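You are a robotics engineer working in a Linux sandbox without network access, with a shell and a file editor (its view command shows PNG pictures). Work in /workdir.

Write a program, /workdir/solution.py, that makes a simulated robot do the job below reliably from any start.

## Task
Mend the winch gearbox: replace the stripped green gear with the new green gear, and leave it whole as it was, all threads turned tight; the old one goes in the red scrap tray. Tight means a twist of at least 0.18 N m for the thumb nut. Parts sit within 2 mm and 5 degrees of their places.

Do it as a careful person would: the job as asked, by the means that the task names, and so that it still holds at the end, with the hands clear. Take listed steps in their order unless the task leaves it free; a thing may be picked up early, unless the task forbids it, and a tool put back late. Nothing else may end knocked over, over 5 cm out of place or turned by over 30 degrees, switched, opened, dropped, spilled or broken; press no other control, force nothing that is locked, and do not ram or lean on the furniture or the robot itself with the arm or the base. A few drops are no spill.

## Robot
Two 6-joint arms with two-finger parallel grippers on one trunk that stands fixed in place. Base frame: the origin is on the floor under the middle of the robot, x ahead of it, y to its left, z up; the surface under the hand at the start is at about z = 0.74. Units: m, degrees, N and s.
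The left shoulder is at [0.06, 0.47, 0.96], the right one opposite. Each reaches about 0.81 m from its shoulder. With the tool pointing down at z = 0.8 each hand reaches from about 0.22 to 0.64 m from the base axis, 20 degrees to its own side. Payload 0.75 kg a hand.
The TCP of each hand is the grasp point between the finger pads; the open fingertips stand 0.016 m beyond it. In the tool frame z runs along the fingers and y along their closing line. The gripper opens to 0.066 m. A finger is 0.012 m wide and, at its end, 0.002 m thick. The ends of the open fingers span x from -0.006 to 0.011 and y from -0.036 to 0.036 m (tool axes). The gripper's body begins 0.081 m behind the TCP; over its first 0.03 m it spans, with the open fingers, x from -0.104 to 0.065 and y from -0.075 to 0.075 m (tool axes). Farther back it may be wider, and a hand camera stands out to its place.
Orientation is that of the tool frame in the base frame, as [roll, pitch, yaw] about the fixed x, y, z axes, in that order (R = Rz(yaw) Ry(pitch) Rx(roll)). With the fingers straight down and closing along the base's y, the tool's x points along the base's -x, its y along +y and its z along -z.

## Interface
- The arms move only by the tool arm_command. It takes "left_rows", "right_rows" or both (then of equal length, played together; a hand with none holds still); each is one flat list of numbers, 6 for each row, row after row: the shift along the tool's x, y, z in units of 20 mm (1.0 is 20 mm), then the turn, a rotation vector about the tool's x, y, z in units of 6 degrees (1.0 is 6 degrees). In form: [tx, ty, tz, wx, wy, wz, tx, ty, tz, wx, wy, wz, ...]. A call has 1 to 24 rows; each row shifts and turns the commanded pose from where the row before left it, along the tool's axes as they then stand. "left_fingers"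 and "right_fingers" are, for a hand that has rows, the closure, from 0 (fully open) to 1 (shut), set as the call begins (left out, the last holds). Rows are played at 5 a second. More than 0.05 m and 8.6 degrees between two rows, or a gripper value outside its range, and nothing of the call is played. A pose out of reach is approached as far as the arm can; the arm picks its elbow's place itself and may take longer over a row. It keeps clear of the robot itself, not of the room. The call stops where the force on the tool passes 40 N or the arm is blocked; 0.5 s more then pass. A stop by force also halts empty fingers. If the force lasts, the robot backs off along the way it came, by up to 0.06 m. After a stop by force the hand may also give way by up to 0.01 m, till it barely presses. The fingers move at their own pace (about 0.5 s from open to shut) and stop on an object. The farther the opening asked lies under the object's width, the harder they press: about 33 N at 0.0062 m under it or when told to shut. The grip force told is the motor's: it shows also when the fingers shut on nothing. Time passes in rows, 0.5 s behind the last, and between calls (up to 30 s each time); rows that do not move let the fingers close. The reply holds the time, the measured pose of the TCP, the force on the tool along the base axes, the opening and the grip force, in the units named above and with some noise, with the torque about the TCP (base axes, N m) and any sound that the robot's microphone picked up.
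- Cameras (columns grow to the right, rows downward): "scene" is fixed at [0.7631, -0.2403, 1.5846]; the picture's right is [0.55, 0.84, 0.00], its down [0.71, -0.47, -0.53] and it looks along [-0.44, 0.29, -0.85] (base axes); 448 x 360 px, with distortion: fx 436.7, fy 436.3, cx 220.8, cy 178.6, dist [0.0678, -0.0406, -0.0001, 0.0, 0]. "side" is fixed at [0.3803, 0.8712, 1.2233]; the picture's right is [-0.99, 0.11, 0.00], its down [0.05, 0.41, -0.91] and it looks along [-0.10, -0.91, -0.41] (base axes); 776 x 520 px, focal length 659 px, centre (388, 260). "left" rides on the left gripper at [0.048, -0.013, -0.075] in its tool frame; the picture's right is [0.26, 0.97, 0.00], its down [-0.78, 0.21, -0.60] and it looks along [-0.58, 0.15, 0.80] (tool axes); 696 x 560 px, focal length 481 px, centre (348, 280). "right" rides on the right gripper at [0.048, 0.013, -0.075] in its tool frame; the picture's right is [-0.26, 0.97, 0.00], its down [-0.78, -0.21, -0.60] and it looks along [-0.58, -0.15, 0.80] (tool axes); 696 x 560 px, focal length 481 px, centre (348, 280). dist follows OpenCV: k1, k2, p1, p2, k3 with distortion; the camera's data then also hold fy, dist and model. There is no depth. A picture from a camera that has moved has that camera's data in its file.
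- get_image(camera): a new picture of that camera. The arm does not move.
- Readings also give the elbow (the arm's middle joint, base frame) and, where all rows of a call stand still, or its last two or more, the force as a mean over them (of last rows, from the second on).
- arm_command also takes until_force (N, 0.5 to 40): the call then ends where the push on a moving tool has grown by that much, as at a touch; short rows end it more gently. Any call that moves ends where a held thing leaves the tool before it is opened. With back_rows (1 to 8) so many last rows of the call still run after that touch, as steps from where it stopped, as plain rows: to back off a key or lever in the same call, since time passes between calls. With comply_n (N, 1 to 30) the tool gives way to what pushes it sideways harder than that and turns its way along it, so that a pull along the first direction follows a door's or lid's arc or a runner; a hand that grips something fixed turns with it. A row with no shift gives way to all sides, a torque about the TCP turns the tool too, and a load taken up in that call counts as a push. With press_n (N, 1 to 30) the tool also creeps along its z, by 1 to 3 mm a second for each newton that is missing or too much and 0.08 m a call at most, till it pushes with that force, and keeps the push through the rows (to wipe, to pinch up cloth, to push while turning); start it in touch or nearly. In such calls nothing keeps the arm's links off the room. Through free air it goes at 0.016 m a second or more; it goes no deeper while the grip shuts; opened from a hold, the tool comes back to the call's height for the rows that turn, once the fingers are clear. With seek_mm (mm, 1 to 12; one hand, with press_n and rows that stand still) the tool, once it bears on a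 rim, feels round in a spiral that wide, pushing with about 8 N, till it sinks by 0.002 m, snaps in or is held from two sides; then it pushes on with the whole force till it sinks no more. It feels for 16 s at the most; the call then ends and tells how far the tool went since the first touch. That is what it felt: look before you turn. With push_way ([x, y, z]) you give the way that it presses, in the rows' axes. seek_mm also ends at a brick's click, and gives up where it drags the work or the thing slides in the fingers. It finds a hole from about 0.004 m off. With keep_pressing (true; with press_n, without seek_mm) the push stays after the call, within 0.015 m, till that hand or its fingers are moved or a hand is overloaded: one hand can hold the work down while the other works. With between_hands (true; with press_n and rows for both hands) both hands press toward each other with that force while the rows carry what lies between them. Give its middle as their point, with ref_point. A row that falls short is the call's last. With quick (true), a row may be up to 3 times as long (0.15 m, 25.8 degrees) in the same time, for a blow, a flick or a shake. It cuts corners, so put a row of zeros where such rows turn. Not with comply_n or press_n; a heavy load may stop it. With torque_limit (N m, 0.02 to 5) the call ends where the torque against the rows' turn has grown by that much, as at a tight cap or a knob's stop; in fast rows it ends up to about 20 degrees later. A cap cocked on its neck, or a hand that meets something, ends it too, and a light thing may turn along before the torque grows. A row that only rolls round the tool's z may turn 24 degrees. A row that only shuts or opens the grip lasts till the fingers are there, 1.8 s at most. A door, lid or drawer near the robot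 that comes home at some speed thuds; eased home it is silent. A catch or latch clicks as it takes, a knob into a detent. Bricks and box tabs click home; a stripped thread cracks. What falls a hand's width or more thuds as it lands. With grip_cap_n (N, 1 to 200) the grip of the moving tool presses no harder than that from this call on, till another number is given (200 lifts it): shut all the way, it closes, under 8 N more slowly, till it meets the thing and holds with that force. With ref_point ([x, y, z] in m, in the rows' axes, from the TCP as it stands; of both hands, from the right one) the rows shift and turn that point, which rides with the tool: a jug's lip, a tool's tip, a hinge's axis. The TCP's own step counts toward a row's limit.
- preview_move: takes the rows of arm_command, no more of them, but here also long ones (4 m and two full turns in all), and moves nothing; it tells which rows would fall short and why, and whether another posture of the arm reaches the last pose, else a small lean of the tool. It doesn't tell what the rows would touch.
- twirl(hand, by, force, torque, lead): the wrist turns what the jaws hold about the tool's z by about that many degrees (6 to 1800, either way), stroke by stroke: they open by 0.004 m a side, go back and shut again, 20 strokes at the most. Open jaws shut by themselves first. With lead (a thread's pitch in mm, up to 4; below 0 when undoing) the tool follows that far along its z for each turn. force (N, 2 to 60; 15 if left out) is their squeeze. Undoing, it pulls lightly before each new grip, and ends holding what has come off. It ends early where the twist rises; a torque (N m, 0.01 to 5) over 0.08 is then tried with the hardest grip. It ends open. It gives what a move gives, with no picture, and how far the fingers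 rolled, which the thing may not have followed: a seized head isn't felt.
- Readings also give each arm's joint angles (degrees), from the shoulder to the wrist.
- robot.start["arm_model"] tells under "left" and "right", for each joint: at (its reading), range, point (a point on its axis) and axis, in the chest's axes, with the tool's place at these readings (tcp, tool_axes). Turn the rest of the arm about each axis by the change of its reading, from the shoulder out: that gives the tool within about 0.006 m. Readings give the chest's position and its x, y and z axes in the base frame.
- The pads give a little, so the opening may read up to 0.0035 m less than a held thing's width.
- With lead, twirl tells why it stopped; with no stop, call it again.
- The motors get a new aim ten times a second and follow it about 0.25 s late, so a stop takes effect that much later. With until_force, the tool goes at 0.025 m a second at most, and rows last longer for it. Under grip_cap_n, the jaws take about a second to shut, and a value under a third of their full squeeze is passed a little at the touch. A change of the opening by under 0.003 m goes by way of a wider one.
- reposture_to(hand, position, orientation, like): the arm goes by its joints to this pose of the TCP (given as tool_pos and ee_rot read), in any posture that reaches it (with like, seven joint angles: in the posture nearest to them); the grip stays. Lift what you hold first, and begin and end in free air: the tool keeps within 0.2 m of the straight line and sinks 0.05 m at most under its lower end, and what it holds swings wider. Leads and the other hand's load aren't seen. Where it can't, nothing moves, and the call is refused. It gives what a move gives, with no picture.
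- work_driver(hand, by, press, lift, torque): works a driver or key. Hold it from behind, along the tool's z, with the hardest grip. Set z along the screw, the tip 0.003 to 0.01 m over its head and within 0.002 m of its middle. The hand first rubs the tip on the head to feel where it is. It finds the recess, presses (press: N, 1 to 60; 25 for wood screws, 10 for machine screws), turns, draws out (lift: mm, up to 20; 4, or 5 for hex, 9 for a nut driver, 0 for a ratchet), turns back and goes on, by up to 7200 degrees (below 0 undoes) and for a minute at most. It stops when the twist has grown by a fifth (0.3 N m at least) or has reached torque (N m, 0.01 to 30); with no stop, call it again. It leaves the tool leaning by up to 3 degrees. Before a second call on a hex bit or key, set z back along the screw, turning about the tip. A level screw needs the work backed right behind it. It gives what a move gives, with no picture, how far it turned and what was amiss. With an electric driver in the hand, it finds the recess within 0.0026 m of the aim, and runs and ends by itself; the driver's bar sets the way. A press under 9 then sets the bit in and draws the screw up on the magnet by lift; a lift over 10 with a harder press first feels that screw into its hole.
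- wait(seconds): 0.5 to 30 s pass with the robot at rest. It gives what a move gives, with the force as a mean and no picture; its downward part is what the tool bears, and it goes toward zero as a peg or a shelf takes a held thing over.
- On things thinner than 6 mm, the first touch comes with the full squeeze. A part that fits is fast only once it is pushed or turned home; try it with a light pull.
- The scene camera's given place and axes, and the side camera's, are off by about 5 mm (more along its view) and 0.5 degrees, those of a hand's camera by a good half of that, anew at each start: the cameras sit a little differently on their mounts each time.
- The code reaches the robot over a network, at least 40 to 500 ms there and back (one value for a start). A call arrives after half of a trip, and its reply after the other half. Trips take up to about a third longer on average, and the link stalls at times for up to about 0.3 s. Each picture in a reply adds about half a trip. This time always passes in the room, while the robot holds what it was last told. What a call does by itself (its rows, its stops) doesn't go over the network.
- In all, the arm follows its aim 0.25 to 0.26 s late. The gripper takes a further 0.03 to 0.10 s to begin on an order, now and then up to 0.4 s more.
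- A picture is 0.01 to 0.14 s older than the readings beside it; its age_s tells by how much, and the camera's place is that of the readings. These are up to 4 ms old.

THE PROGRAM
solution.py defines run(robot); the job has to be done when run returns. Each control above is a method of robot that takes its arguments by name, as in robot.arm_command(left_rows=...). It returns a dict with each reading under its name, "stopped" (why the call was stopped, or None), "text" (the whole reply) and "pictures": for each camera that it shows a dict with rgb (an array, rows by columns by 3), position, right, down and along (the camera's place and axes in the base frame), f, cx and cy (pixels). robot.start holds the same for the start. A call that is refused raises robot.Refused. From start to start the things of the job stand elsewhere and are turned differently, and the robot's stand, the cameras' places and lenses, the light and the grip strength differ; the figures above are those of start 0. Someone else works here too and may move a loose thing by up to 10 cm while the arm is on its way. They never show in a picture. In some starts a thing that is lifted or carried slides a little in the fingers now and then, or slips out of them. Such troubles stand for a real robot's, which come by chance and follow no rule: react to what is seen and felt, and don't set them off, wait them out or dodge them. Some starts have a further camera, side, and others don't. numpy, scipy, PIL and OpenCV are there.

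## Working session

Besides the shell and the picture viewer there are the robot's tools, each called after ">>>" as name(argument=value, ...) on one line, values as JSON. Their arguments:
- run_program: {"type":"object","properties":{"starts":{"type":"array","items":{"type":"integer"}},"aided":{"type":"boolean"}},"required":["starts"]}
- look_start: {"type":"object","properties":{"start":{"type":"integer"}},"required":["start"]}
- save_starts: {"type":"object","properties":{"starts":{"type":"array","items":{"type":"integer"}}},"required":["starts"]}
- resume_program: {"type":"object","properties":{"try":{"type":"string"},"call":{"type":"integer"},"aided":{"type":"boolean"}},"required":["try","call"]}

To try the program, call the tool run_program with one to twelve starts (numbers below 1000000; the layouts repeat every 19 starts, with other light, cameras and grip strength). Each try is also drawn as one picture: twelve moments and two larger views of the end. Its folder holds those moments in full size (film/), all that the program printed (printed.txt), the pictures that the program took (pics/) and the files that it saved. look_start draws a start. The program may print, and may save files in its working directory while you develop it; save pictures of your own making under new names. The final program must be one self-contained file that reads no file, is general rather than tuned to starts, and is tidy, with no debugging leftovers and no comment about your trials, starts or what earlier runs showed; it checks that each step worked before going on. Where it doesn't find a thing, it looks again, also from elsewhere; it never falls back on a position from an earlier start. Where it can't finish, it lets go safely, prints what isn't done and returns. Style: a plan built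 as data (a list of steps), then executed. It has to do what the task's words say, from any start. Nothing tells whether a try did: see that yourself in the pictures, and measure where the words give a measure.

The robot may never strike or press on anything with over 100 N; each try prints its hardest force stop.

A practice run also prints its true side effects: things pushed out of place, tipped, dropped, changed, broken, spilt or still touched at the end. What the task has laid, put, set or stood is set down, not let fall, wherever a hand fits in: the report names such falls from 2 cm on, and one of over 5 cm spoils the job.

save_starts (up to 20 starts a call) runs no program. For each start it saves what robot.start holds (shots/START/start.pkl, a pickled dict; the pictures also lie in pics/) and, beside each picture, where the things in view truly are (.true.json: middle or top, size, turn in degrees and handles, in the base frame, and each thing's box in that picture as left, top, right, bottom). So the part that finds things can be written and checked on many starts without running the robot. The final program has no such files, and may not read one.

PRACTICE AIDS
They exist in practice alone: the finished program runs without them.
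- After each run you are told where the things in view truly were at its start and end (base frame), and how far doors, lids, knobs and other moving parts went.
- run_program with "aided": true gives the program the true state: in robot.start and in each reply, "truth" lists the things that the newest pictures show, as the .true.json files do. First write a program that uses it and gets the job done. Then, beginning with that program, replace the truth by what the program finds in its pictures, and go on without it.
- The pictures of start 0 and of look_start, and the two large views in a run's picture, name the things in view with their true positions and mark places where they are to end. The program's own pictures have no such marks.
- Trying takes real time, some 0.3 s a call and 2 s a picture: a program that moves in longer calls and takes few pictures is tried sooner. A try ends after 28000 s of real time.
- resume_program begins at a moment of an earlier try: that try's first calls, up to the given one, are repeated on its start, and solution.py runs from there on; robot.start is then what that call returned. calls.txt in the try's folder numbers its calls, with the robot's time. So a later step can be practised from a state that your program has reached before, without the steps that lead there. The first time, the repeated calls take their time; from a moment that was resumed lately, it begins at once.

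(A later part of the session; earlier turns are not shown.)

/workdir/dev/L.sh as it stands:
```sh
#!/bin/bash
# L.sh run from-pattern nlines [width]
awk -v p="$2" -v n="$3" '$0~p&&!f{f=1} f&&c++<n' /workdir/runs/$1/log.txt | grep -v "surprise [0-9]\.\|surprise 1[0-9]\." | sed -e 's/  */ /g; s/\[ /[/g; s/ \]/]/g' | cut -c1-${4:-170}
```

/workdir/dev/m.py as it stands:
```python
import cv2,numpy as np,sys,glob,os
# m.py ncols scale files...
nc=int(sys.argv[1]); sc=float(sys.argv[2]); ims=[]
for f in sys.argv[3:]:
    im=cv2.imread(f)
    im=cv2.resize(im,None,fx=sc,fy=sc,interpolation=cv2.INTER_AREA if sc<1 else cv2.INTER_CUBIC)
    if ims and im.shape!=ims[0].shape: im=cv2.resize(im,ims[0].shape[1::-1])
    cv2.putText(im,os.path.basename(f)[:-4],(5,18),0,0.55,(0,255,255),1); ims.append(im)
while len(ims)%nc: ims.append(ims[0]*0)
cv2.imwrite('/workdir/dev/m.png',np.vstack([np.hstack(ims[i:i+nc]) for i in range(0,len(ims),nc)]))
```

>>> run_program(starts=[5,6,8,10,11,13,14,16,17,18,26,28], aided=true)

```text
start 5: the program ran to its end; ended at 966 s after 479 calls; force stops 0; side effects: none; picture: runs/028_start5/film.png
truly, at the start (base frame, m): gearbox case middle [0.342, 0.054, 0.786], turned -43.0 degrees; orange gear middle [0.329, 0.067, 0.795], turned -43.0 degrees; green gear middle [0.352, 0.279, 0.767], turned -117.0 degrees; blue drum gear middle [0.382, 0.017, 0.804], turned -43.0 degrees; bridge bar middle [0.342, 0.054, 0.822], turned -43.0 degrees; thumb nut middle [0.269, 0.123, 0.832], turned -43.0 degrees; thumb nut middle [0.415, -0.014, 0.832], turned -43.0 degrees; stripped green gear middle [0.357, 0.044, 0.8], turned -43.0 degrees; winch scrap top [0.317, -0.166, 0.744], turned 50.0 degrees; peg board middle [0.392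, 0.236, 0.752], turned -90.0 degrees; forty-tooth gear middle [0.53, 0.179, 0.747], turned -126.0 degrees; twenty-four-tooth gear middle [0.53, 0.12, 0.747], turned -50.0 degrees; gears tray middle [0.56, 0.12, 0.76], turned -90.0 degrees; thirty-six-tooth gear middle [0.53, 0.061, 0.747], turned -78.0 degrees; twenty-tooth gear middle [0.59, 0.179, 0.747], turned -111.0 degrees; fifteen-hole beam middle [0.528, 0.334, 0.749], turned -88.0 degrees
truly, at the end (base frame, m): gearbox case middle [0.337, 0.055, 0.786], turned -47.0 degrees; orange gear middle [0.325, 0.068, 0.795], turned -49.0 degrees; green gear middle [0.349, 0.042, 0.8], turned -155.0 degrees; blue drum gear middle [0.374, 0.015, 0.804], turned -46.0 degrees; bridge bar middle [0.337, 0.055, 0.822], turned -47.0 degrees; thumb nut middle [0.269, 0.128, 0.832], turned -136.0 degrees; thumb nut middle [0.405, -0.018, 0.832], turned -126.0 degrees; stripped green gear middle [0.32, -0.165, 0.761], turned -54.0 degrees; winch scrap top [0.318, -0.166, 0.744], turned 50.0 degrees; disc tray middle [0.558, 0.632, 1.036], slid to 0.0 (shut 0.0, open 0.14); main mouse middle [0.366, 0.624, 0.761], turned -48.0 degrees; main mouse second button middle [0.396, 0.631, 0.767], slid to -0.0 (shut 0.0, open 0.001); hard mouse pad middle [0.337, 0.643, 0.741], turned -87.0 degrees; memory stick middle [0.484, 0.434, 0.744], turned -70.0 degrees; generator crank middle [0.613, -0.5, 0.823], turned to -0.0 degrees (shut 0.0, open 360.0); generator pinion middle [0.623, -0.535, 0.84], turned to 0.0 degrees (shut 0.0, open 360.0)
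truly, parts that move: generator crank turns from 0 (shut) to 360 (open) degrees: -0 at the start, -0 to -0 on the way, -0 at the end; main mouse second button slides from 0 (shut) to 1 (open) mm: -0 at the start, -0 to -0 on the way, -0 at the end; disc tray slides from 0 (shut) to 140 (open) mm: 0 at the start, 0 to 0 on the way, 0 at the end; tower power button slides from 0 (shut) to 2 (open) mm: -0 at the start, -0 to -0 on the way, -0 at the end; generator pinion turns from 0 (shut) to 360 (open) degrees: 0 at the start, 0 to 0 on the way, 0 at the end
Reached step 13 of 13

start 6: the program ran to its end; ended at 846 s after 461 calls; force stops 0; side effects: none; picture: runs/028_start6/film.png
truly, at the start (base frame, m): gearbox case middle [0.36, -0.056, 0.786], turned -92.0 degrees; orange gear middle [0.361, -0.038, 0.795], turned -92.0 degrees; green gear middle [0.443, 0.155, 0.757], turned 9.0 degrees; blue drum gear middle [0.359, -0.111, 0.804], turned -92.0 degrees; bridge bar middle [0.36, -0.056, 0.822], turned -92.0 degrees; thumb nut middle [0.363, 0.044, 0.832], turned -92.0 degrees; thumb nut middle [0.358, -0.156, 0.832], turned -92.0 degrees; stripped green gear middle [0.362, -0.075, 0.8], turned -92.0 degrees; winch scrap top [0.37, -0.293, 0.744], turned -122.0 degrees; red scrap tray middle [0.37, -0.293, 0.755], turned -122.0 degrees; nine-hole beam middle [0.56, -0.26, 0.745], turned -28.0 degrees; peg board middle [0.406, 0.292, 0.752], turned -64.0 degrees; model wheel middle [0.594, -0.1, 0.755], turned -58.0 degrees; twenty-four-tooth gear middle [0.58, 0.12, 0.747], turned -50.0 degrees; thirty-six-tooth gear middle [0.58, 0.061, 0.747], turned -78.0 degrees; thirty-six-tooth gear middle [0.59, -0.34, 0.743], turned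 -90.0 degrees
truly, at the end (base frame, m): gearbox case middle [0.358, -0.054, 0.786], turned -90.0 degrees; orange gear middle [0.358, -0.036, 0.795], turned -92.0 degrees; green gear middle [0.358, -0.073, 0.8], turned -18.0 degrees; blue drum gear middle [0.358, -0.109, 0.804], turned -91.0 degrees; bridge bar middle [0.358, -0.054, 0.822], turned -90.0 degrees; thumb nut middle [0.359, 0.046, 0.832], turned 173.0 degrees; thumb nut middle [0.357, -0.503, 0.747], turned 67.0 degrees; stripped green gear middle [0.372, -0.296, 0.761], turned -123.0 degrees; winch scrap top [0.37, -0.293, 0.744], turned -122.0 degrees; programming lead plug middle [0.532, 0.669, 0.968], turned -90.0 degrees; red scrap tray middle [0.37, -0.293, 0.755], turned -122.0 degrees; main mouse middle [0.416, 0.624, 0.761], turned -48.0 degrees; main mouse second button middle [0.446, 0.631, 0.767], slid to -0.0 (shut 0.0, open 0.001); hard mouse pad middle [0.387, 0.643, 0.741], turned -87.0 degrees; peg board middle [0.406, 0.292, 0.752], turned -64.0 degrees; memory stick middle [0.534, 0.434, 0.744], turned -70.0 degrees
truly, parts that move: main mouse second button slides from 0 (shut) to 1 (open) mm: -0 at the start, -0 to -0 on the way, -0 at the end; main mouse wheel turns from 0 (shut) to 360 (open) degrees: -0 at the start, -0 to -0 on the way, -0 at the end; generator crank turns from 0 (shut) to 360 (open) degrees: -0 at the start, -0 to -0 on the way, -0 at the end; generator pinion turns from 0 (shut) to 360 (open) degrees: 0 at the start, 0 to 0 on the way, 0 at the end; main mouse main button slides from 0 (shut) to 1 (open) mm: -0 at the start, -0 to -0 on the way, -0 at the end; tower power button slides from 0 (shut) to 2 (open) mm: -0 at the start, -0 to -0 on the way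, -0 at the end; top drawer slides from 0 (shut) to 380 (open) mm: 0 at the start, 0 to 0 on the way, 0 at the end
screw on the drum-end nut: the drum-end nut is no longer where it was
screw on the drum-end nut: the drum-end nut is no longer where it was
screw on the drum-end nut: the drum-end nut is no longer where it was
screw on the drum-end nut: the drum-end nut is no longer where it was
screw on the drum-end nut: the drum-end nut is no longer where it was
screw on the drum-end nut: the drum-end nut is no longer where it was
screw on the drum-end nut: the drum-end nut is no longer where it was
screw on the drum-end nut: the drum-end nut is no longer where it was
Not done from screw on the drum-end nut

start 8: the program ran to its end; ended at 785 s after 459 calls; force stops 8, the hardest at 46 N; side effects: none; picture: runs/028_start8/film.png
truly, at the start (base frame, m): gearbox case middle [0.356, -0.125, 0.786], turned -131.0 degrees; orange gear middle [0.368, -0.111, 0.795], turned -131.0 degrees; green gear middle [0.377, 0.172, 0.77], turned -94.0 degrees; blue drum gear middle [0.321, -0.166, 0.804], turned -131.0 degrees; bridge bar middle [0.356, -0.125, 0.822], turned -131.0 degrees; thumb nut middle [0.422, -0.049, 0.832], turned -131.0 degrees; thumb nut middle [0.291, -0.2, 0.832], turned -131.0 degrees; stripped green gear middle [0.346, -0.14, 0.8], turned -131.0 degrees; winch scrap top [0.354, -0.342, 0.744], turned -62.0 degrees; red scrap tray middle [0.354, -0.342, 0.755], turned -62.0 degrees; nine-hole beam middle [0.51, -0.36, 0.745], turned -28.0 degrees; peg board middle [0.32, 0.131, 0.752], turned -68.0 degrees; thirty-six-tooth gear middle [0.54, -0.44, 0.743], turned -90.0 degrees; model wheel middle [0.596, -0.26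, 0.755], turned -62.0 degrees; model wheel middle [0.544, -0.2, 0.755], turned -58.0 degrees; generator crank middle [0.613, -0.6, 0.823], turned to -0.0 degrees (shut 0.0, open 360.0)
truly, at the end (base frame, m): gearbox case middle [0.356, -0.124, 0.786], turned -131.0 degrees; orange gear middle [0.368, -0.11, 0.795], turned -129.0 degrees; green gear middle [0.344, -0.138, 0.8], turned -121.0 degrees; blue drum gear middle [0.321, -0.165, 0.804], turned -133.0 degrees; bridge bar middle [0.387, -0.506, 0.744], turned -180.0 degrees; thumb nut middle [0.338, -0.651, 0.747], turned 6.0 degrees; thumb nut middle [0.336, -0.554, 0.747], turned 5.0 degrees; stripped green gear middle [0.351, -0.343, 0.761], turned -153.0 degrees; winch scrap top [0.354, -0.342, 0.744], turned -62.0 degrees; disc tray middle [0.558, 0.532, 1.036], slid to 0.0 (shut 0.0, open 0.14); main mouse middle [0.366, 0.524, 0.761], turned -48.0 degrees; main mouse second button middle [0.396, 0.531, 0.767], slid to -0.0 (shut 0.0, open 0.001); hard mouse pad middle [0.337, 0.543, 0.741], turned -87.0 degrees; red scrap tray middle [0.354, -0.342, 0.755], turned -62.0 degrees; nine-hole beam middle [0.51, -0.36, 0.745], turned -28.0 degrees; thirty-six-tooth gear middle [0.54, -0.44, 0.743], turned -90.0 degrees
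truly, parts that move: generator crank turns from 0 (shut) to 360 (open) degrees: -0 at the start, -0 to -0 on the way, -0 at the end; disc tray slides from 0 (shut) to 140 (open) mm: 0 at the start, 0 to 0 on the way, 0 at the end; main mouse second button slides from 0 (shut) to 1 (open) mm: -0 at the start, -0 to -0 on the way, -0 at the end; main mouse wheel turns from 0 (shut) to 360 (open) degrees: -0 at the start, -0 to -0 on the way, -0 at the end; main mouse main button slides from 0 (shut) to 1 (open) mm: -0 at the start, -0 to -0 on the way, -0 at the end; tower power button slides from 0 (shut) to 2 (open) mm: -0 at the start, -0 to -0 on the way, -0 at the end; generator pinion turns from 0 (shut) to 360 (open) degrees: 0 at the start, 0 to 0 on the way, 0 at the end
fit the new gear: the new gear is no longer where it was
fit the bridge bar: the right hand was stopped
fit the bridge bar: the right hand was stopped
fit the bridge bar: the right hand was stopped
fit the bridge bar: the fingers do not get round the bridge bar
fit the bridge bar: the right hand was stopped
fit the bridge bar: the right hand was stopped
fit the bridge bar: the right hand was stopped
fit the bridge bar: the right hand was stopped
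Not done from fit the bridge bar

start 10: the program ran to its end; ended at 990 s after 609 calls; force stops 0; side effects: none; picture: runs/028_start10/film.png
truly, at the start (base frame, m): gearbox case middle [0.464, 0.052, 0.786], turned -83.0 degrees; orange gear middle [0.462, 0.07, 0.795], turned -83.0 degrees; green gear middle [0.366, 0.369, 0.77], turned -13.0 degrees; blue drum gear middle [0.47, -0.002, 0.804], turned -83.0 degrees; bridge bar middle [0.464, 0.052, 0.822], turned -83.0 degrees; thumb nut middle [0.452, 0.152, 0.832], turned -83.0 degrees; thumb nut middle [0.476, -0.047, 0.832], turned -83.0 degrees; stripped green gear middle [0.468, 0.035, 0.8], turned -83.0 degrees; winch scrap top [0.366, -0.189, 0.744], turned -76.0 degrees; red scrap tray middle [0.366, -0.189, 0.755], turned -76.0 degrees; peg board middle [0.358, 0.356, 0.752], turned -86.0 degrees; nine-hole beam middle [0.56, -0.16, 0.745], turned -28.0 degrees
truly, at the end (base frame, m): gearbox case middle [0.462, 0.051, 0.786], turned -84.0 degrees; orange gear middle [0.461, 0.069, 0.795], turned -83.0 degrees; green gear middle [0.464, 0.033, 0.8], turned 176.0 degrees; blue drum gear middle [0.468, -0.003, 0.804], turned -87.0 degrees; bridge bar middle [0.342, 0.071, 0.744], turned -61.0 degrees; thumb nut middle [0.373, 0.231, 0.747], turned 124.0 degrees; thumb nut middle [0.38, -0.364, 0.747], turned 98.0 degrees; stripped green gear middle [0.37, -0.19, 0.761], turned -104.0 degrees; winch scrap top [0.366, -0.189, 0.744], turned -76.0 degrees; peg board middle [0.358, 0.356, 0.752], turned -86.0 degrees; fifteen-hole beam middle [0.578, 0.434, 0.749], turned -88.0 degrees; hard mouse pad middle [0.387, 0.743, 0.741], turned -87.0 degrees; beams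 tray middle [0.62, 0.44, 0.76], turned -90.0 degrees; rubber stamp middle [0.58, -0.6, 0.779], turned -90.0 degrees; red scrap tray middle [0.366, -0.189, 0.755], turned -76.0 degrees; forty-tooth gear middle [0.58, 0.279, 0.747], turned -126.0 degrees
truly, parts that move: generator crank turns from 0 (shut) to 360 (open) degrees: -0 at the start, -0 to -0 on the way, -0 at the end; top drawer slides from 0 (shut) to 380 (open) mm: 0 at the start, 0 to 0 on the way, 0 at the end; main mouse second button slides from 0 (shut) to 1 (open) mm: -0 at the start, -0 to -0 on the way, -0 at the end; main mouse wheel turns from 0 (shut) to 360 (open) degrees: -0 at the start, -0 to -0 on the way, -0 at the end; main mouse main button slides from 0 (shut) to 1 (open) mm: -0 at the start, -0 to -0 on the way, -0 at the end
fit the bridge bar: the fingers do not get round the bridge bar
fit the bridge bar: the fingers do not get round the bridge bar
fit the bridge bar: the fingers do not get round the bridge bar
fit the bridge bar: the fingers do not get round the bridge bar
fit the bridge bar: the fingers do not get round the bridge bar
fit the bridge bar: the fingers do not get round the bridge bar
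fit the bridge bar: the fingers do not get round the bridge bar
fit the bridge bar: the fingers do not get round the bridge bar
Not done from fit the bridge bar

start 11: the program ran to its end; ended at 837 s after 483 calls; force stops 0; side effects: none; picture: runs/028_start11/film.png
truly, at the start (base frame, m): gearbox case middle [0.413, -0.05, 0.786], turned -110.0 degrees; orange gear middle [0.419, -0.033, 0.795], turned -110.0 degrees; green gear middle [0.341, 0.271, 0.767], turned 122.0 degrees; blue drum gear middle [0.394, -0.101, 0.804], turned -110.0 degrees; bridge bar middle [0.413, -0.05, 0.822], turned -110.0 degrees; thumb nut middle [0.446, 0.044, 0.832], turned -110.0 degrees; thumb nut middle [0.379, -0.144, 0.832], turned -110.0 degrees; stripped green gear middle [0.409, -0.068, 0.8], turned -110.0 degrees; winch scrap top [0.479, -0.28, 0.744], turned -87.0 degrees; red scrap tray middle [0.479, -0.28, 0.755], turned -87.0 degrees; peg board middle [0.425, 0.29, 0.752], turned -100.0 degrees; thirty-six-tooth gear middle [0.63, 0.061, 0.747], turned -78.0 degrees; twenty-four-tooth gear middle [0.63, 0.12, 0.747], turned -50.0 degrees; forty-tooth gear middle [0.63, 0.179, 0.747], turned -126.0 degrees; gears tray middle [0.66, 0.12, 0.76], turned -90.0 degrees; nine-hole beam middle [0.61, -0.26, 0.745], turned -28.0 degrees
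truly, at the end (base frame, m): gearbox case middle [0.404, -0.05, 0.786], turned -109.0 degrees; orange gear middle [0.41, -0.034, 0.795], turned -108.0 degrees; green gear middle [0.398, -0.068, 0.8], turned 83.0 degrees; blue drum gear middle [0.386, -0.102, 0.804], turned -112.0 degrees; bridge bar middle [0.404, -0.05, 0.822], turned 71.0 degrees; thumb nut middle [0.437, 0.044, 0.832], turned 163.0 degrees; thumb nut middle [0.371, -0.145, 0.832], turned 151.0 degrees; stripped green gear middle [0.483, -0.282, 0.761], turned -148.0 degrees; winch scrap top [0.479, -0.28, 0.744], turned -87.0 degrees; hard mouse pad middle [0.437, 0.643, 0.741], turned -87.0 degrees; peg board middle [0.425, 0.29, 0.752], turned -100.0 degrees; red scrap tray middle [0.479, -0.28, 0.755], turned -87.0 degrees; memory stick middle [0.584, 0.434, 0.744], turned -70.0 degrees; thirty-six-tooth gear middle [0.64, -0.34, 0.743], turned -90.0 degrees; generator crank middle [0.713, -0.5, 0.823], turned to -0.0 degrees (shut 0.0, open 360.0); fifteen-hole beam middle [0.628, 0.334, 0.749], turned -88.0 degrees
truly, parts that move: main mouse second button slides from 0 (shut) to 1 (open) mm: -0 at the start, -0 to -0 on the way, -0 at the end; main mouse wheel turns from 0 (shut) to 360 (open) degrees: -0 at the start, -0 to -0 on the way, -0 at the end; top drawer slides from 0 (shut) to 380 (open) mm: 0 at the start, 0 to 0 on the way, 0 at the end; generator crank turns from 0 (shut) to 360 (open) degrees: -0 at the start, -0 to -0 on the way, -0 at the end; main mouse main button slides from 0 (shut) to 1 (open) mm: -0 at the start, -0 to -0 on the way, -0 at the end; tower power button slides from 0 (shut) to 2 (open) mm: -0 at the start, -0 to -0 on the way, -0 at the end; generator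 pinion turns from 0 (shut) to 360 (open) degrees: 0 at the start, 0 to 0 on the way, 0 at the end
Reached step 13 of 13

start 13: the program ran to its end; ended at 910 s after 550 calls; force stops 0; side effects: none; picture: runs/028_start13/film.png
truly, at the start (base frame, m): gearbox case middle [0.368, 0.026, 0.786], turned -131.0 degrees; orange gear middle [0.379, 0.04, 0.795], turned -131.0 degrees; green gear middle [0.342, 0.312, 0.765], turned 92.0 degrees; blue drum gear middle [0.332, -0.015, 0.804], turned -131.0 degrees; bridge bar middle [0.368, 0.026, 0.822], turned -131.0 degrees; thumb nut middle [0.433, 0.102, 0.832], turned -131.0 degrees; thumb nut middle [0.302, -0.049, 0.832], turned -131.0 degrees; stripped green gear middle [0.357, 0.011, 0.8], turned -131.0 degrees; winch scrap top [0.359, -0.26, 0.744], turned -106.0 degrees; peg board middle [0.374, 0.255, 0.752], turned -96.0 degrees; twenty-four-tooth gear middle [0.53, 0.17, 0.747], turned -50.0 degrees; thirty-six-tooth gear middle [0.53, 0.111, 0.747], turned -78.0 degrees; forty-tooth gear middle [0.53, 0.229, 0.747], turned -126.0 degrees; gears tray middle [0.56, 0.17, 0.76], turned -90.0 degrees; forty-tooth gear middle [0.59, 0.17, 0.747], turned -95.0 degrees; red scrap tray middle [0.359, -0.26, 0.755], turned -106.0 degrees
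truly, at the end (base frame, m): gearbox case middle [0.36, 0.018, 0.786], turned -131.0 degrees; orange gear middle [0.372, 0.032, 0.795], turned -129.0 degrees; green gear middle [0.348, 0.004, 0.8], turned 61.0 degrees; blue drum gear middle [0.324, -0.023, 0.804], turned -134.0 degrees; bridge bar middle [0.36, 0.018, 0.822], turned -131.0 degrees; thumb nut middle [0.426, 0.094, 0.832], turned 114.0 degrees; thumb nut middle [0.294, -0.057, 0.832], turned 144.0 degrees; stripped green gear middle [0.363, -0.261, 0.761], turned -166.0 degrees; winch scrap top [0.359, -0.26, 0.744], turned -106.0 degrees; programming lead plug middle [0.481, 0.719, 0.968], turned -90.0 degrees; memory stick middle [0.484, 0.484, 0.744], turned -70.0 degrees; disc tray middle [0.558, 0.682, 1.036], slid to 0.0 (shut 0.0, open 0.14); main mouse middle [0.366, 0.674, 0.761], turned -48.0 degrees; main mouse second button middle [0.396, 0.681, 0.767], slid to -0.0 (shut 0.0, open 0.001); red scrap tray middle [0.359, -0.26, 0.755], turned -106.0 degrees; peg board middle [0.374, 0.255, 0.752], turned -96.0 degrees
truly, parts that move: generator pinion turns from 0 (shut) to 360 (open) degrees: 0 at the start, 0 to 0 on the way, 0 at the end; generator crank turns from 0 (shut) to 360 (open) degrees: -0 at the start, -0 to -0 on the way, -0 at the end; main mouse second button slides from 0 (shut) to 1 (open) mm: -0 at the start, -0 to -0 on the way, -0 at the end; tower power button slides from 0 (shut) to 2 (open) mm: -0 at the start, -0 to -0 on the way, -0 at the end; disc tray slides from 0 (shut) to 140 (open) mm: 0 at the start, 0 to 0 on the way, 0 at the end; main mouse wheel turns from 0 (shut) to 360 (open) degrees: -0 at the start, -0 to -0 on the way, -0 at the end
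find the new gear: the new gear is not to be seen
fit the bridge bar: the bridge bar is not in the fingers
screw on the drum-end nut: the drum-end nut does not catch its thread
Reached step 13 of 13

start 14: the program ran to its end; ended at 813 s after 486 calls; force stops 0; side effects: none; picture: runs/028_start14/film.png
truly, at the start (base frame, m): gearbox case middle [0.27, 0.042, 0.786], turned -73.0 degrees; orange gear middle [0.265, 0.059, 0.795], turned -73.0 degrees; green gear middle [0.273, 0.233, 0.77], turned -105.0 degrees; blue drum gear middle [0.287, -0.01, 0.804], turned -73.0 degrees; bridge bar middle [0.27, 0.042, 0.822], turned -73.0 degrees; thumb nut middle [0.241, 0.138, 0.832], turned -73.0 degrees; thumb nut middle [0.3, -0.053, 0.832], turned -73.0 degrees; stripped green gear middle [0.278, 0.025, 0.8], turned -73.0 degrees; winch scrap top [0.343, -0.188, 0.744], turned 179.0 degrees; red scrap tray middle [0.343, -0.188, 0.755], turned 179.0 degrees; model wheel middle [0.494, -0.1, 0.755], turned -58.0 degrees; wheels tray middle [0.52, -0.1, 0.76], turned -90.0 degrees; model wheel middle [0.546, -0.04, 0.755], turned -52.0 degrees; model wheel middle [0.546, -0.16, 0.755], turned -62.0 degrees; nine-hole beam middle [0.46, -0.26, 0.745], turned -28.0 degrees; thirty-six-tooth gear middle [0.48, 0.061, 0.747], turned -78.0 degrees
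truly, at the end (base frame, m): gearbox case middle [0.264, 0.044, 0.786], turned -75.0 degrees; orange gear middle [0.259, 0.062, 0.795], turned -76.0 degrees; green gear middle [0.269, 0.027, 0.8], turned -115.0 degrees; blue drum gear middle [0.278, -0.008, 0.804], turned -74.0 degrees; bridge bar middle [0.264, 0.044, 0.822], turned -75.0 degrees; thumb nut middle [0.238, 0.141, 0.832], turned -165.0 degrees; thumb nut middle [0.29, -0.052, 0.832], turned 61.0 degrees; stripped green gear middle [0.35, -0.189, 0.761], turned -93.0 degrees; winch scrap top [0.343, -0.188, 0.744], turned 179.0 degrees; memory stick middle [0.434, 0.434, 0.744], turned -70.0 degrees; generator crank middle [0.563, -0.5, 0.823], turned to -0.0 degrees (shut 0.0, open 360.0); generator pinion middle [0.573, -0.535, 0.84], turned to 0.0 degrees (shut 0.0, open 360.0); hard mouse pad middle [0.287, 0.643, 0.741], turned -87.0 degrees; thirty-six-tooth gear middle [0.49, -0.34, 0.743], turned -90.0 degrees; peg board middle [0.266, 0.244, 0.752], turned -94.0 degrees; eleven-hole beam middle [0.506, 0.34, 0.749], turned -91.0 degrees
truly, parts that move: tower power button slides from 0 (shut) to 2 (open) mm: -0 at the start, -0 to -0 on the way, -0 at the end; main mouse second button slides from 0 (shut) to 1 (open) mm: -0 at the start, -0 to -0 on the way, -0 at the end; main mouse wheel turns from 0 (shut) to 360 (open) degrees: -0 at the start, -0 to -0 on the way, -0 at the end; main mouse main button slides from 0 (shut) to 1 (open) mm: -0 at the start, -0 to -0 on the way, -0 at the end; generator crank turns from 0 (shut) to 360 (open) degrees: -0 at the start, -0 to -0 on the way, -0 at the end; generator pinion turns from 0 (shut) to 360 (open) degrees: 0 at the start, 0 to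 0 on the way, 0 at the end
Reached step 13 of 13

start 16: the program ran to its end; ended at 901 s after 491 calls; force stops 0; side effects: none; picture: runs/028_start16/film.png
truly, at the start (base frame, m): gearbox case middle [0.375, 0.061, 0.786], turned -129.0 degrees; orange gear middle [0.387, 0.075, 0.795], turned -129.0 degrees; green gear middle [0.402, 0.372, 0.757], turned 31.0 degrees; blue drum gear middle [0.341, 0.018, 0.804], turned -129.0 degrees; bridge bar middle [0.375, 0.061, 0.822], turned -129.0 degrees; thumb nut middle [0.438, 0.139, 0.832], turned -129.0 degrees; thumb nut middle [0.313, -0.017, 0.832], turned -129.0 degrees; stripped green gear middle [0.366, 0.045, 0.8], turned -129.0 degrees; winch scrap top [0.373, -0.178, 0.744], turned 150.0 degrees; peg board middle [0.44, 0.288, 0.752], turned -92.0 degrees; red scrap tray middle [0.373, -0.178, 0.755], turned 150.0 degrees; forty-tooth gear middle [0.58, 0.179, 0.747], turned -126.0 degrees; twenty-four-tooth gear middle [0.58, 0.12, 0.747], turned -50.0 degrees; fifteen-hole beam middle [0.578, 0.334, 0.749], turned -88.0 degrees; gears tray middle [0.61, 0.12, 0.76], turned -90.0 degrees; thirty-six-tooth gear middle [0.58, 0.061, 0.747], turned -78.0 degrees
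truly, at the end (base frame, m): gearbox case middle [0.372, 0.06, 0.786], turned -128.0 degrees; orange gear middle [0.383, 0.074, 0.795], turned -126.0 degrees; green gear middle [0.361, 0.045, 0.8], turned -5.0 degrees; blue drum gear middle [0.339, 0.017, 0.804], turned -148.0 degrees; bridge bar middle [0.372, 0.06, 0.822], turned -128.0 degrees; thumb nut middle [0.433, 0.139, 0.832], turned 134.0 degrees; thumb nut middle [0.311, -0.019, 0.832], turned 144.0 degrees; stripped green gear middle [0.377, -0.178, 0.761], turned -135.0 degrees; winch scrap top [0.373, -0.178, 0.744], turned 150.0 degrees; programming lead plug middle [0.532, 0.669, 0.968], turned -90.0 degrees; main mouse middle [0.416, 0.624, 0.761], turned -48.0 degrees; main mouse second button middle [0.446, 0.631, 0.767], slid to -0.0 (shut 0.0, open 0.001); hard mouse pad middle [0.387, 0.643, 0.741], turned -87.0 degrees; peg board middle [0.44, 0.288, 0.752], turned -92.0 degrees; memory stick middle [0.534, 0.434, 0.744], turned -70.0 degrees; fifteen-hole beam middle [0.578, 0.334, 0.749], turned -88.0 degrees
truly, parts that move: generator crank turns from 0 (shut) to 360 (open) degrees: -0 at the start, -0 to -0 on the way, -0 at the end; generator pinion turns from 0 (shut) to 360 (open) degrees: 0 at the start, 0 to 0 on the way, 0 at the end; main mouse second button slides from 0 (shut) to 1 (open) mm: -0 at the start, -0 to -0 on the way, -0 at the end; tower power button slides from 0 (shut) to 2 (open) mm: -0 at the start, -0 to -0 on the way, -0 at the end; main mouse wheel turns from 0 (shut) to 360 (open) degrees: -0 at the start, -0 to -0 on the way, -0 at the end; top drawer slides from 0 (shut) to 380 (open) mm: 0 at the start, 0 to 0 on the way, 0 at the end
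fit the drum gear: the drum gear is no longer where it was
screw on the motor-end nut: the motor-end nut does not catch its thread
Reached step 13 of 13

start 17: the program ran to its end; ended at 879 s after 489 calls; force stops 0; side effects: none; picture: runs/028_start17/film.png
truly, at the start (base frame, m): gearbox case middle [0.368, -0.016, 0.786], turned -124.0 degrees; orange gear middle [0.379, -0.001, 0.795], turned -124.0 degrees; green gear middle [0.503, 0.242, 0.77], turned 89.0 degrees; blue drum gear middle [0.338, -0.061, 0.804], turned -124.0 degrees; bridge bar middle [0.368, -0.016, 0.822], turned -124.0 degrees; thumb nut middle [0.425, 0.067, 0.832], turned -124.0 degrees; thumb nut middle [0.312, -0.098, 0.832], turned -124.0 degrees; stripped green gear middle [0.36, -0.032, 0.8], turned -124.0 degrees; winch scrap top [0.408, -0.305, 0.744], turned -59.0 degrees; red scrap tray middle [0.408, -0.305, 0.755], turned -59.0 degrees; nine-hole beam middle [0.56, -0.26, 0.745], turned -28.0 degrees; peg board middle [0.435, 0.26, 0.752], turned -84.0 degrees; model wheel middle [0.594, -0.1, 0.755], turned -58.0 degrees; thirty-six-tooth gear middle [0.59, -0.34, 0.743], turned -90.0 degrees; wheels tray middle [0.62, -0.1, 0.76], turned -90.0 degrees; model wheel middle [0.646, -0.16, 0.755], turned -62.0 degrees
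truly, at the end (base frame, m): gearbox case middle [0.365, -0.018, 0.786], turned -123.0 degrees; orange gear middle [0.375, -0.003, 0.795], turned -122.0 degrees; green gear middle [0.355, -0.033, 0.8], turned 83.0 degrees; blue drum gear middle [0.335, -0.064, 0.804], turned -121.0 degrees; bridge bar middle [0.365, -0.018, 0.822], turned -124.0 degrees; thumb nut middle [0.42, 0.065, 0.832], turned 137.0 degrees; thumb nut middle [0.31, -0.102, 0.832], turned 134.0 degrees; stripped green gear middle [0.41, -0.306, 0.761], turned -149.0 degrees; winch scrap top [0.408, -0.305, 0.744], turned -59.0 degrees; main mouse middle [0.416, 0.624, 0.761], turned -48.0 degrees; main mouse second button middle [0.446, 0.631, 0.767], slid to -0.0 (shut 0.0, open 0.001); red scrap tray middle [0.408, -0.305, 0.755], turned -59.0 degrees; hard mouse pad middle [0.387, 0.643, 0.741], turned -87.0 degrees; memory stick middle [0.534, 0.434, 0.744], turned -70.0 degrees; peg board middle [0.435, 0.26, 0.752], turned -84.0 degrees; generator crank middle [0.663, -0.5, 0.823], turned to -0.0 degrees (shut 0.0, open 360.0)
truly, parts that move: main mouse second button slides from 0 (shut) to 1 (open) mm: -0 at the start, -0 to -0 on the way, -0 at the end; main mouse wheel turns from 0 (shut) to 360 (open) degrees: -0 at the start, -0 to -0 on the way, -0 at the end; generator crank turns from 0 (shut) to 360 (open) degrees: -0 at the start, -0 to -0 on the way, -0 at the end; main mouse main button slides from 0 (shut) to 1 (open) mm: -0 at the start, -0 to -0 on the way, -0 at the end; tower power button slides from 0 (shut) to 2 (open) mm: -0 at the start, -0 to -0 on the way, -0 at the end; top drawer slides from 0 (shut) to 380 (open) mm: 0 at the start, 0 to 0 on the way, 0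 at the end
fit the bridge bar: the bridge bar is not in the fingers
Reached step 13 of 13

start 18: the program ran to its end; ended at 835 s after 485 calls; force stops 0; side effects: none; picture: runs/028_start18/film.png
truly, at the start (base frame, m): gearbox case middle [0.431, -0.004, 0.786], turned -87.0 degrees; orange gear middle [0.43, 0.015, 0.795], turned -87.0 degrees; green gear middle [0.368, 0.19, 0.757], turned -47.0 degrees; blue drum gear middle [0.434, -0.058, 0.804], turned -87.0 degrees; bridge bar middle [0.431, -0.004, 0.822], turned -87.0 degrees; thumb nut middle [0.426, 0.096, 0.832], turned -87.0 degrees; thumb nut middle [0.436, -0.103, 0.832], turned -87.0 degrees; stripped green gear middle [0.434, -0.022, 0.8], turned -87.0 degrees; winch scrap top [0.369, -0.222, 0.744], turned -127.0 degrees; red scrap tray middle [0.369, -0.222, 0.755], turned -127.0 degrees; nine-hole beam middle [0.56, -0.21, 0.745], turned -28.0 degrees; peg board middle [0.409, 0.305, 0.752], turned -91.0 degrees; model wheel middle [0.594, -0.05, 0.755], turned -58.0 degrees; thirty-six-tooth gear middle [0.58, 0.111, 0.747], turned -78.0 degrees; thirty-six-tooth gear middle [0.59, -0.29, 0.743], turned -90.0 degrees; twenty-four-tooth gear middle [0.58, 0.17, 0.747], turned -50.0 degrees
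truly, at the end (base frame, m): gearbox case middle [0.424, -0.004, 0.786], turned -87.0 degrees; orange gear middle [0.423, 0.014, 0.795], turned -85.0 degrees; green gear middle [0.425, -0.022, 0.8], turned -103.0 degrees; blue drum gear middle [0.427, -0.058, 0.804], turned -92.0 degrees; bridge bar middle [0.424, -0.004, 0.822], turned -87.0 degrees; thumb nut middle [0.419, 0.096, 0.832], turned 179.0 degrees; thumb nut middle [0.43, -0.104, 0.832], turned -179.0 degrees; stripped green gear middle [0.371, -0.225, 0.761], turned -100.0 degrees; winch scrap top [0.369, -0.222, 0.744], turned -127.0 degrees; peg board middle [0.409, 0.305, 0.752], turned -91.0 degrees; programming lead plug middle [0.532, 0.719, 0.968], turned -90.0 degrees; main mouse middle [0.416, 0.674, 0.761], turned -48.0 degrees; memory stick middle [0.534, 0.484, 0.744], turned -70.0 degrees; main mouse second button middle [0.446, 0.681, 0.767], slid to -0.0 (shut 0.0, open 0.001); hard mouse pad middle [0.387, 0.693, 0.741], turned -87.0 degrees; red scrap tray middle [0.369, -0.222, 0.755], turned -127.0 degrees
truly, parts that move: main mouse second button slides from 0 (shut) to 1 (open) mm: -0 at the start, -0 to -0 on the way, -0 at the end; main mouse main button slides from 0 (shut) to 1 (open) mm: -0 at the start, -0 to -0 on the way, -0 at the end; tower power button slides from 0 (shut) to 2 (open) mm: -0 at the start, -0 to -0 on the way, -0 at the end; top drawer slides from 0 (shut) to 380 (open) mm: 0 at the start, 0 to 0 on the way, 0 at the end; generator crank turns from 0 (shut) to 360 (open) degrees: -0 at the start, -0 to -0 on the way, -0 at the end; generator pinion turns from 0 (shut) to 360 (open) degrees: 0 at the start, 0 to 0 on the way, 0 at the end
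Reached step 13 of 13

start 26: the program ran to its end; ended at 934 s after 508 calls; force stops 0; side effects: none; picture: runs/028_start26/film.png
truly, at the start (base frame, m): gearbox case middle [0.288, -0.021, 0.786], turned -89.0 degrees; orange gear middle [0.288, -0.003, 0.795], turned -89.0 degrees; green gear middle [0.431, 0.13, 0.757], turned -106.0 degrees; blue drum gear middle [0.289, -0.075, 0.804], turned -89.0 degrees; bridge bar middle [0.288, -0.021, 0.822], turned -89.0 degrees; thumb nut middle [0.286, 0.079, 0.832], turned -89.0 degrees; thumb nut middle [0.29, -0.121, 0.832], turned -89.0 degrees; stripped green gear middle [0.291, -0.039, 0.8], turned -89.0 degrees; winch scrap top [0.365, -0.288, 0.744], turned -81.0 degrees; peg board middle [0.316, 0.253, 0.752], turned -92.0 degrees; thirty-six-tooth gear middle [0.53, 0.061, 0.747], turned -78.0 degrees; twenty-four-tooth gear middle [0.53, 0.12, 0.747], turned -50.0 degrees; red scrap tray middle [0.365, -0.288, 0.755], turned -81.0 degrees; forty-tooth gear middle [0.53, 0.179, 0.747], turned -126.0 degrees; gears tray middle [0.56, 0.12, 0.76], turned -90.0 degrees; forty-tooth gear middle [0.59, 0.12, 0.747], turned -95.0 degrees
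truly, at the end (base frame, m): gearbox case middle [0.279, -0.019, 0.786], turned -90.0 degrees; orange gear middle [0.279, -0.001, 0.795], turned -90.0 degrees; green gear middle [0.279, -0.037, 0.8], turned -116.0 degrees; blue drum gear middle [0.279, -0.073, 0.804], turned -95.0 degrees; bridge bar middle [0.279, -0.019, 0.822], turned -90.0 degrees; thumb nut middle [0.279, 0.081, 0.832], turned 60.0 degrees; thumb nut middle [0.279, -0.119, 0.832], turned 37.0 degrees; stripped green gear middle [0.372, -0.289, 0.761], turned -112.0 degrees; winch scrap top [0.365, -0.288, 0.744], turned -81.0 degrees; main mouse middle [0.366, 0.624, 0.761], turned -48.0 degrees; main mouse second button middle [0.396, 0.631, 0.767], slid to -0.0 (shut 0.0, open 0.001); hard mouse pad middle [0.337, 0.643, 0.741], turned -87.0 degrees; red scrap tray middle [0.365, -0.288, 0.755], turned -81.0 degrees; memory stick middle [0.484, 0.434, 0.744], turned -70.0 degrees; peg board middle [0.316, 0.253, 0.752], turned -92.0 degrees; generator crank middle [0.613, -0.5, 0.823], turned to -0.0 degrees (shut 0.0, open 360.0)
truly, parts that move: main mouse second button slides from 0 (shut) to 1 (open) mm: -0 at the start, -0 to -0 on the way, -0 at the end; generator crank turns from 0 (shut) to 360 (open) degrees: -0 at the start, -0 to -0 on the way, -0 at the end; generator pinion turns from 0 (shut) to 360 (open) degrees: 0 at the start, 0 to 0 on the way, 0 at the end; tower power button slides from 0 (shut) to 2 (open) mm: -0 at the start, -0 to -0 on the way, -0 at the end; main mouse main button slides from 0 (shut) to 1 (open) mm: -0 at the start, -0 to -0 on the way, -0 at the end
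Reached step 13 of 13

start 28: the program ran to its end; ended at 957 s after 561 calls; force stops 1, the hardest at 40 N; side effects: none; picture: runs/028_start28/film.png
truly, at the start (base frame, m): gearbox case middle [0.379, -0.157, 0.786], turned -101.0 degrees; orange gear middle [0.383, -0.139, 0.795], turned -101.0 degrees; green gear middle [0.385, 0.178, 0.764], turned -152.0 degrees; blue drum gear middle [0.369, -0.21, 0.804], turned -101.0 degrees; bridge bar middle [0.379, -0.157, 0.822], turned -101.0 degrees; thumb nut middle [0.398, -0.058, 0.832], turned -101.0 degrees; thumb nut middle [0.361, -0.255, 0.832], turned -101.0 degrees; stripped green gear middle [0.378, -0.175, 0.8], turned -101.0 degrees; winch scrap top [0.41, -0.366, 0.744], turned -83.0 degrees; red scrap tray middle [0.41, -0.366, 0.755], turned -83.0 degrees; peg board middle [0.418, 0.126, 0.752], turned -83.0 degrees; nine-hole beam middle [0.56, -0.36, 0.745], turned -28.0 degrees; thirty-six-tooth gear middle [0.59, -0.44, 0.743], turned -90.0 degrees; thirty-six-tooth gear middle [0.58, -0.039, 0.747], turned -78.0 degrees; twenty-four-tooth gear middle [0.58, 0.02, 0.747], turned -50.0 degrees; forty-tooth gear middle [0.58, 0.079, 0.747], turned -126.0 degrees
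truly, at the end (base frame, m): gearbox case middle [0.372, -0.159, 0.786], turned -102.0 degrees; orange gear middle [0.376, -0.141, 0.795], turned -100.0 degrees; green gear middle [0.368, -0.176, 0.8], turned 63.0 degrees; blue drum gear middle [0.361, -0.212, 0.804], turned -108.0 degrees; bridge bar middle [0.372, -0.159, 0.822], turned -102.0 degrees; thumb nut middle [0.392, -0.061, 0.832], turned -50.0 degrees; thumb nut middle [0.351, -0.257, 0.832], turned 41.0 degrees; stripped green gear middle [0.406, -0.37, 0.761], turned -131.0 degrees; winch scrap top [0.411, -0.366, 0.744], turned -83.0 degrees; red scrap tray middle [0.411, -0.366, 0.755], turned -83.0 degrees; hard mouse pad middle [0.387, 0.543, 0.741], turned -87.0 degrees; nine-hole beam middle [0.56, -0.36, 0.745], turned -28.0 degrees; thirty-six-tooth gear middle [0.59, -0.44, 0.743], turned -90.0 degrees; generator crank middle [0.663, -0.6, 0.823], turned to -0.0 degrees (shut 0.0, open 360.0); generator pinion middle [0.673, -0.635, 0.84], turned to 0.0 degrees (shut 0.0, open 360.0)
truly, parts that move: main mouse wheel turns from 0 (shut) to 360 (open) degrees: -0 at the start, -0 to -0 on the way, -0 at the end; main mouse second button slides from 0 (shut) to 1 (open) mm: -0 at the start, -0 to -0 on the way, -0 at the end; top drawer slides from 0 (shut) to 380 (open) mm: 0 at the start, 0 to 0 on the way, 0 at the end; generator crank turns from 0 (shut) to 360 (open) degrees: -0 at the start, -0 to -0 on the way, -0 at the end; main mouse main button slides from 0 (shut) to 1 (open) mm: -0 at the start, -0 to -0 on the way, -0 at the end; tower power button slides from 0 (shut) to 2 (open) mm: -0 at the start, -0 to -0 on the way, -0 at the end; generator pinion turns from 0 (shut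) to 360 (open) degrees: 0 at the start, 0 to 0 on the way, 0 at the end
find the new gear: the new gear is not to be seen
screw on the motor-end nut: the motor-end nut does not catch its thread
screw on the drum-end nut: the right hand was stopped
Reached step 13 of 13
```

```bash
cd /workdir; dev/L.sh 028_start6 "step 11" 16; echo; grep "set down drum-end" -A2 runs/028_start6/log.txt | cut -c1-150; echo =====; dev/L.sh 028_start8 "step 9" 26 230; echo ====; dev/L.sh 028_start10 "step 9" 18
```

```text
CHECKPOINT 404 step 11 screw on the drum-end nut clock 707 cpu 43
n171_measure_drum-end_nut call 407 score 0.56 n 86 [-0.4 -0.98 -1.83] [-8.62 -26.35 0.38]
n172_measure_drum-end_nut call 407 score 0.56 n 84 [0.17 -0.07 -0.11] [-0.3 -1.3 -0.14]
take drum-end nut right lean 0 roll -9 [359.51 -505.78 737.68] tilt 29
n173_measure_drum-end_nut call 410 score 0.25 n 90 [1.44 1.26 -0.09] [-1.95 0.02 -1.05]
TROUBLE screw on the drum-end nut the drum-end nut is no longer where it was | call 410
n174_measure_drum-end_nut call 414 score 0.53 n 74 [0.07 -0.29 0.] [-0.32 0.23 -0.2]
n175_measure_drum-end_nut call 414 score 0.53 n 75 [0.08 -0. 0.01] [-0.07 -0.67 0.08]
take drum-end nut right lean 0 roll -9 [359.71 -506.11 737.72] tilt 29
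n176_measure_drum-end_nut call 417 score 0.25 n 90 [0.77 1.62 0.4] [-1.6 0.54 -0.9]
TROUBLE screw on the drum-end nut the drum-end nut is no longer where it was | call 417
n177_measure_drum-end_nut call 421 score 0.52 n 76 [-0.02 0.24 -0.52] [0.26 -0.04 0.14]
n178_measure_drum-end_nut call 421 score 0.52 n 74 [0.04 -0.02 -0.05] [0.06 -0.06 0.04]
take drum-end nut right lean 0 roll -9 [359.75 -505.85 737.15] tilt 29
n179_measure_drum-end_nut call 424 score 0.25 n 90 [1.32 1.39 0.59] [-1.54 0.12 -0.63]
TROUBLE screw on the drum-end nut the drum-end nut is no longer where it was | call 424

      set down drum-end nut [ 356. -504.  740.] height -0.1 F [-2.4 -0.8 12.7]
      released [-0.35 -0.71 -0.29]
n046_measure_drum-end_nut call 107 score 0.50 n 92 [ 0.38  0.05 -1.08] [0.13 0.73 0.  ]
=====
CHECKPOINT 320 step 9 fit the bridge bar clock 567 cpu 40
n141_measure_bridge_bar call 322 score 0.75 n 311 [-0.62 0.09 -3.12] [-8.63 -0.88 0.22]
n142_measure_bridge_bar call 322 score 0.77 n 311 [0. -0.05 0.04] [-1.52 -0.06 -0.03]
choice bridge bar right cost 21.6
relay inf None
take bridge bar right lean 0 roll 6 [386.91 -503.59 739.64] tilt 10
n143_measure_bridge_bar call 324 score 0.65 n 202 [2.32 -1.86 -0.62] [0.05 0.2 -0.2]
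 call 330 arm_command {} -> stopped in row 1 (right hand): the force on the tool passed its limit at 40 N (the readings are from after the stop); the commanded pose is now the measured one ['clock: 581.8', 'stops so far: 1, the ha
TROUBLE fit the bridge bar the right hand was stopped | call 330
n144_measure_bridge_bar call 336 score 0.80 n 305 [-3.26 2.21 2.44] [-0.88 0.42 0.06]
n145_measure_bridge_bar call 336 score 0.78 n 244 [0.07 -0.04 -0.14] [0.29 -0.04 0.02]
choice bridge bar right cost 10.1
relay inf None
take bridge bar right lean 0 roll 6 [386. -503.31 741.33] tilt 10
n146_measure_bridge_bar call 338 score 0.66 n 200 [3.31 -2.64 -3.41] [-1.1 -0.74 -0.03]
 call 342 arm_command {} -> stopped in row 3 (right hand): the force on the tool passed its limit at 40 N (the readings are from after the stop); the commanded pose is now the measured one ['clock: 603.2', 'stops so far: 2, the ha
TROUBLE fit the bridge bar the right hand was stopped | call 342
n147_measure_bridge_bar call 348 score 0.79 n 309 [-3.21 2.46 3.14] [0.38 0.72 0.01]
n148_measure_bridge_bar call 348 score 0.77 n 247 [0.09 -0.06 -0.2] [0.27 -0.04 0.]
choice bridge bar right cost 13.9
relay inf None
take bridge bar right lean 0 roll 6 [386.19 -503.59 740.88] tilt 11
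n149_measure_bridge_bar call 350 score 0.64 n 201 [3.69 -2.46 -2.96] [-0.86 -0.5 -0.02]
 call 354 arm_command {} -> stopped in row 3 (right hand): the force on the tool passed its limit at 40 N (the readings are from after the stop); the commanded pose is now the measured one ['clock: 624.2', 'stops so far: 3, the ha
TROUBLE fit the bridge bar the right hand was stopped | call 354
n150_measure_bridge_bar call 360 score 0.79 n 310 [-4.06 2.89 3.76] [-0.07 0.66 -0.01]
====
CHECKPOINT 328 step 9 fit the bridge bar clock 596 cpu 37
n149_measure_bridge_bar call 330 score 0.60 n 311 [1.92 -0.61 -3.39] [1.43 -5.22 -0.15]
n150_measure_bridge_bar call 330 score 0.61 n 311 [0.11 0.02 -0.09] [0.57 -1.14 0.05]
choice bridge bar left cost 32.5
relay inf None
take bridge bar left lean 0 roll -5 [343.94 72.11 738.06] tilt 8
n151_measure_bridge_bar call 332 score 0.58 n 199 [-0.06 -1.23 -0.66] [-0. 0.14 0.09]
 not there [-0.6 -0.19 -4.17] F [-8.4 13.4 19.8]
n152_measure_bridge_bar call 341 score 0.56 n 194 [-0.28 0.08 0.02] [0.14 0.07 0.]
 not there [-1.83 2.23 -4.44] F [-1.7 3.1 11.1]
n153_measure_bridge_bar call 352 score 0.56 n 203 [0.57 -0.37 -0.44] [-0.1 -0.47 -0.06]
 not there [0.66 -0.41 -4.99] F [-6.6 7.1 22.3]
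TROUBLE fit the bridge bar the fingers do not get round the bridge bar | call 359
n154_measure_bridge_bar call 365 score 0.63 n 303 [-0.23 1.9 1.42] [0.79 -1.06 0.02]
n155_measure_bridge_bar call 365 score 0.63 n 303 [-0.02 0.01 0.02] [0.17 -0.19 0.01]
choice bridge bar left cost 35.1
relay inf None
take bridge bar left lean 0 roll -5 [344.03 72.57 738.43] tilt 10
```

```bash
cd /workdir && (for s in 6 8 10 13; do python3 dev/replay.py 028_start$s; done > /tmp/rp1.txt 2>&1 &) ; (for s in 28 16 17 5; do python3 dev/replay.py 028_start$s; done > /tmp/rp2.txt 2>&1 &) ; python3 dev/m.py 2 0.8 runs/028_start6/n172*.jpg runs/028_start6/n173*.jpg runs/028_start8/n142*.jpg runs/028_start8/n143*.jpg
```

```text
(no output)
```

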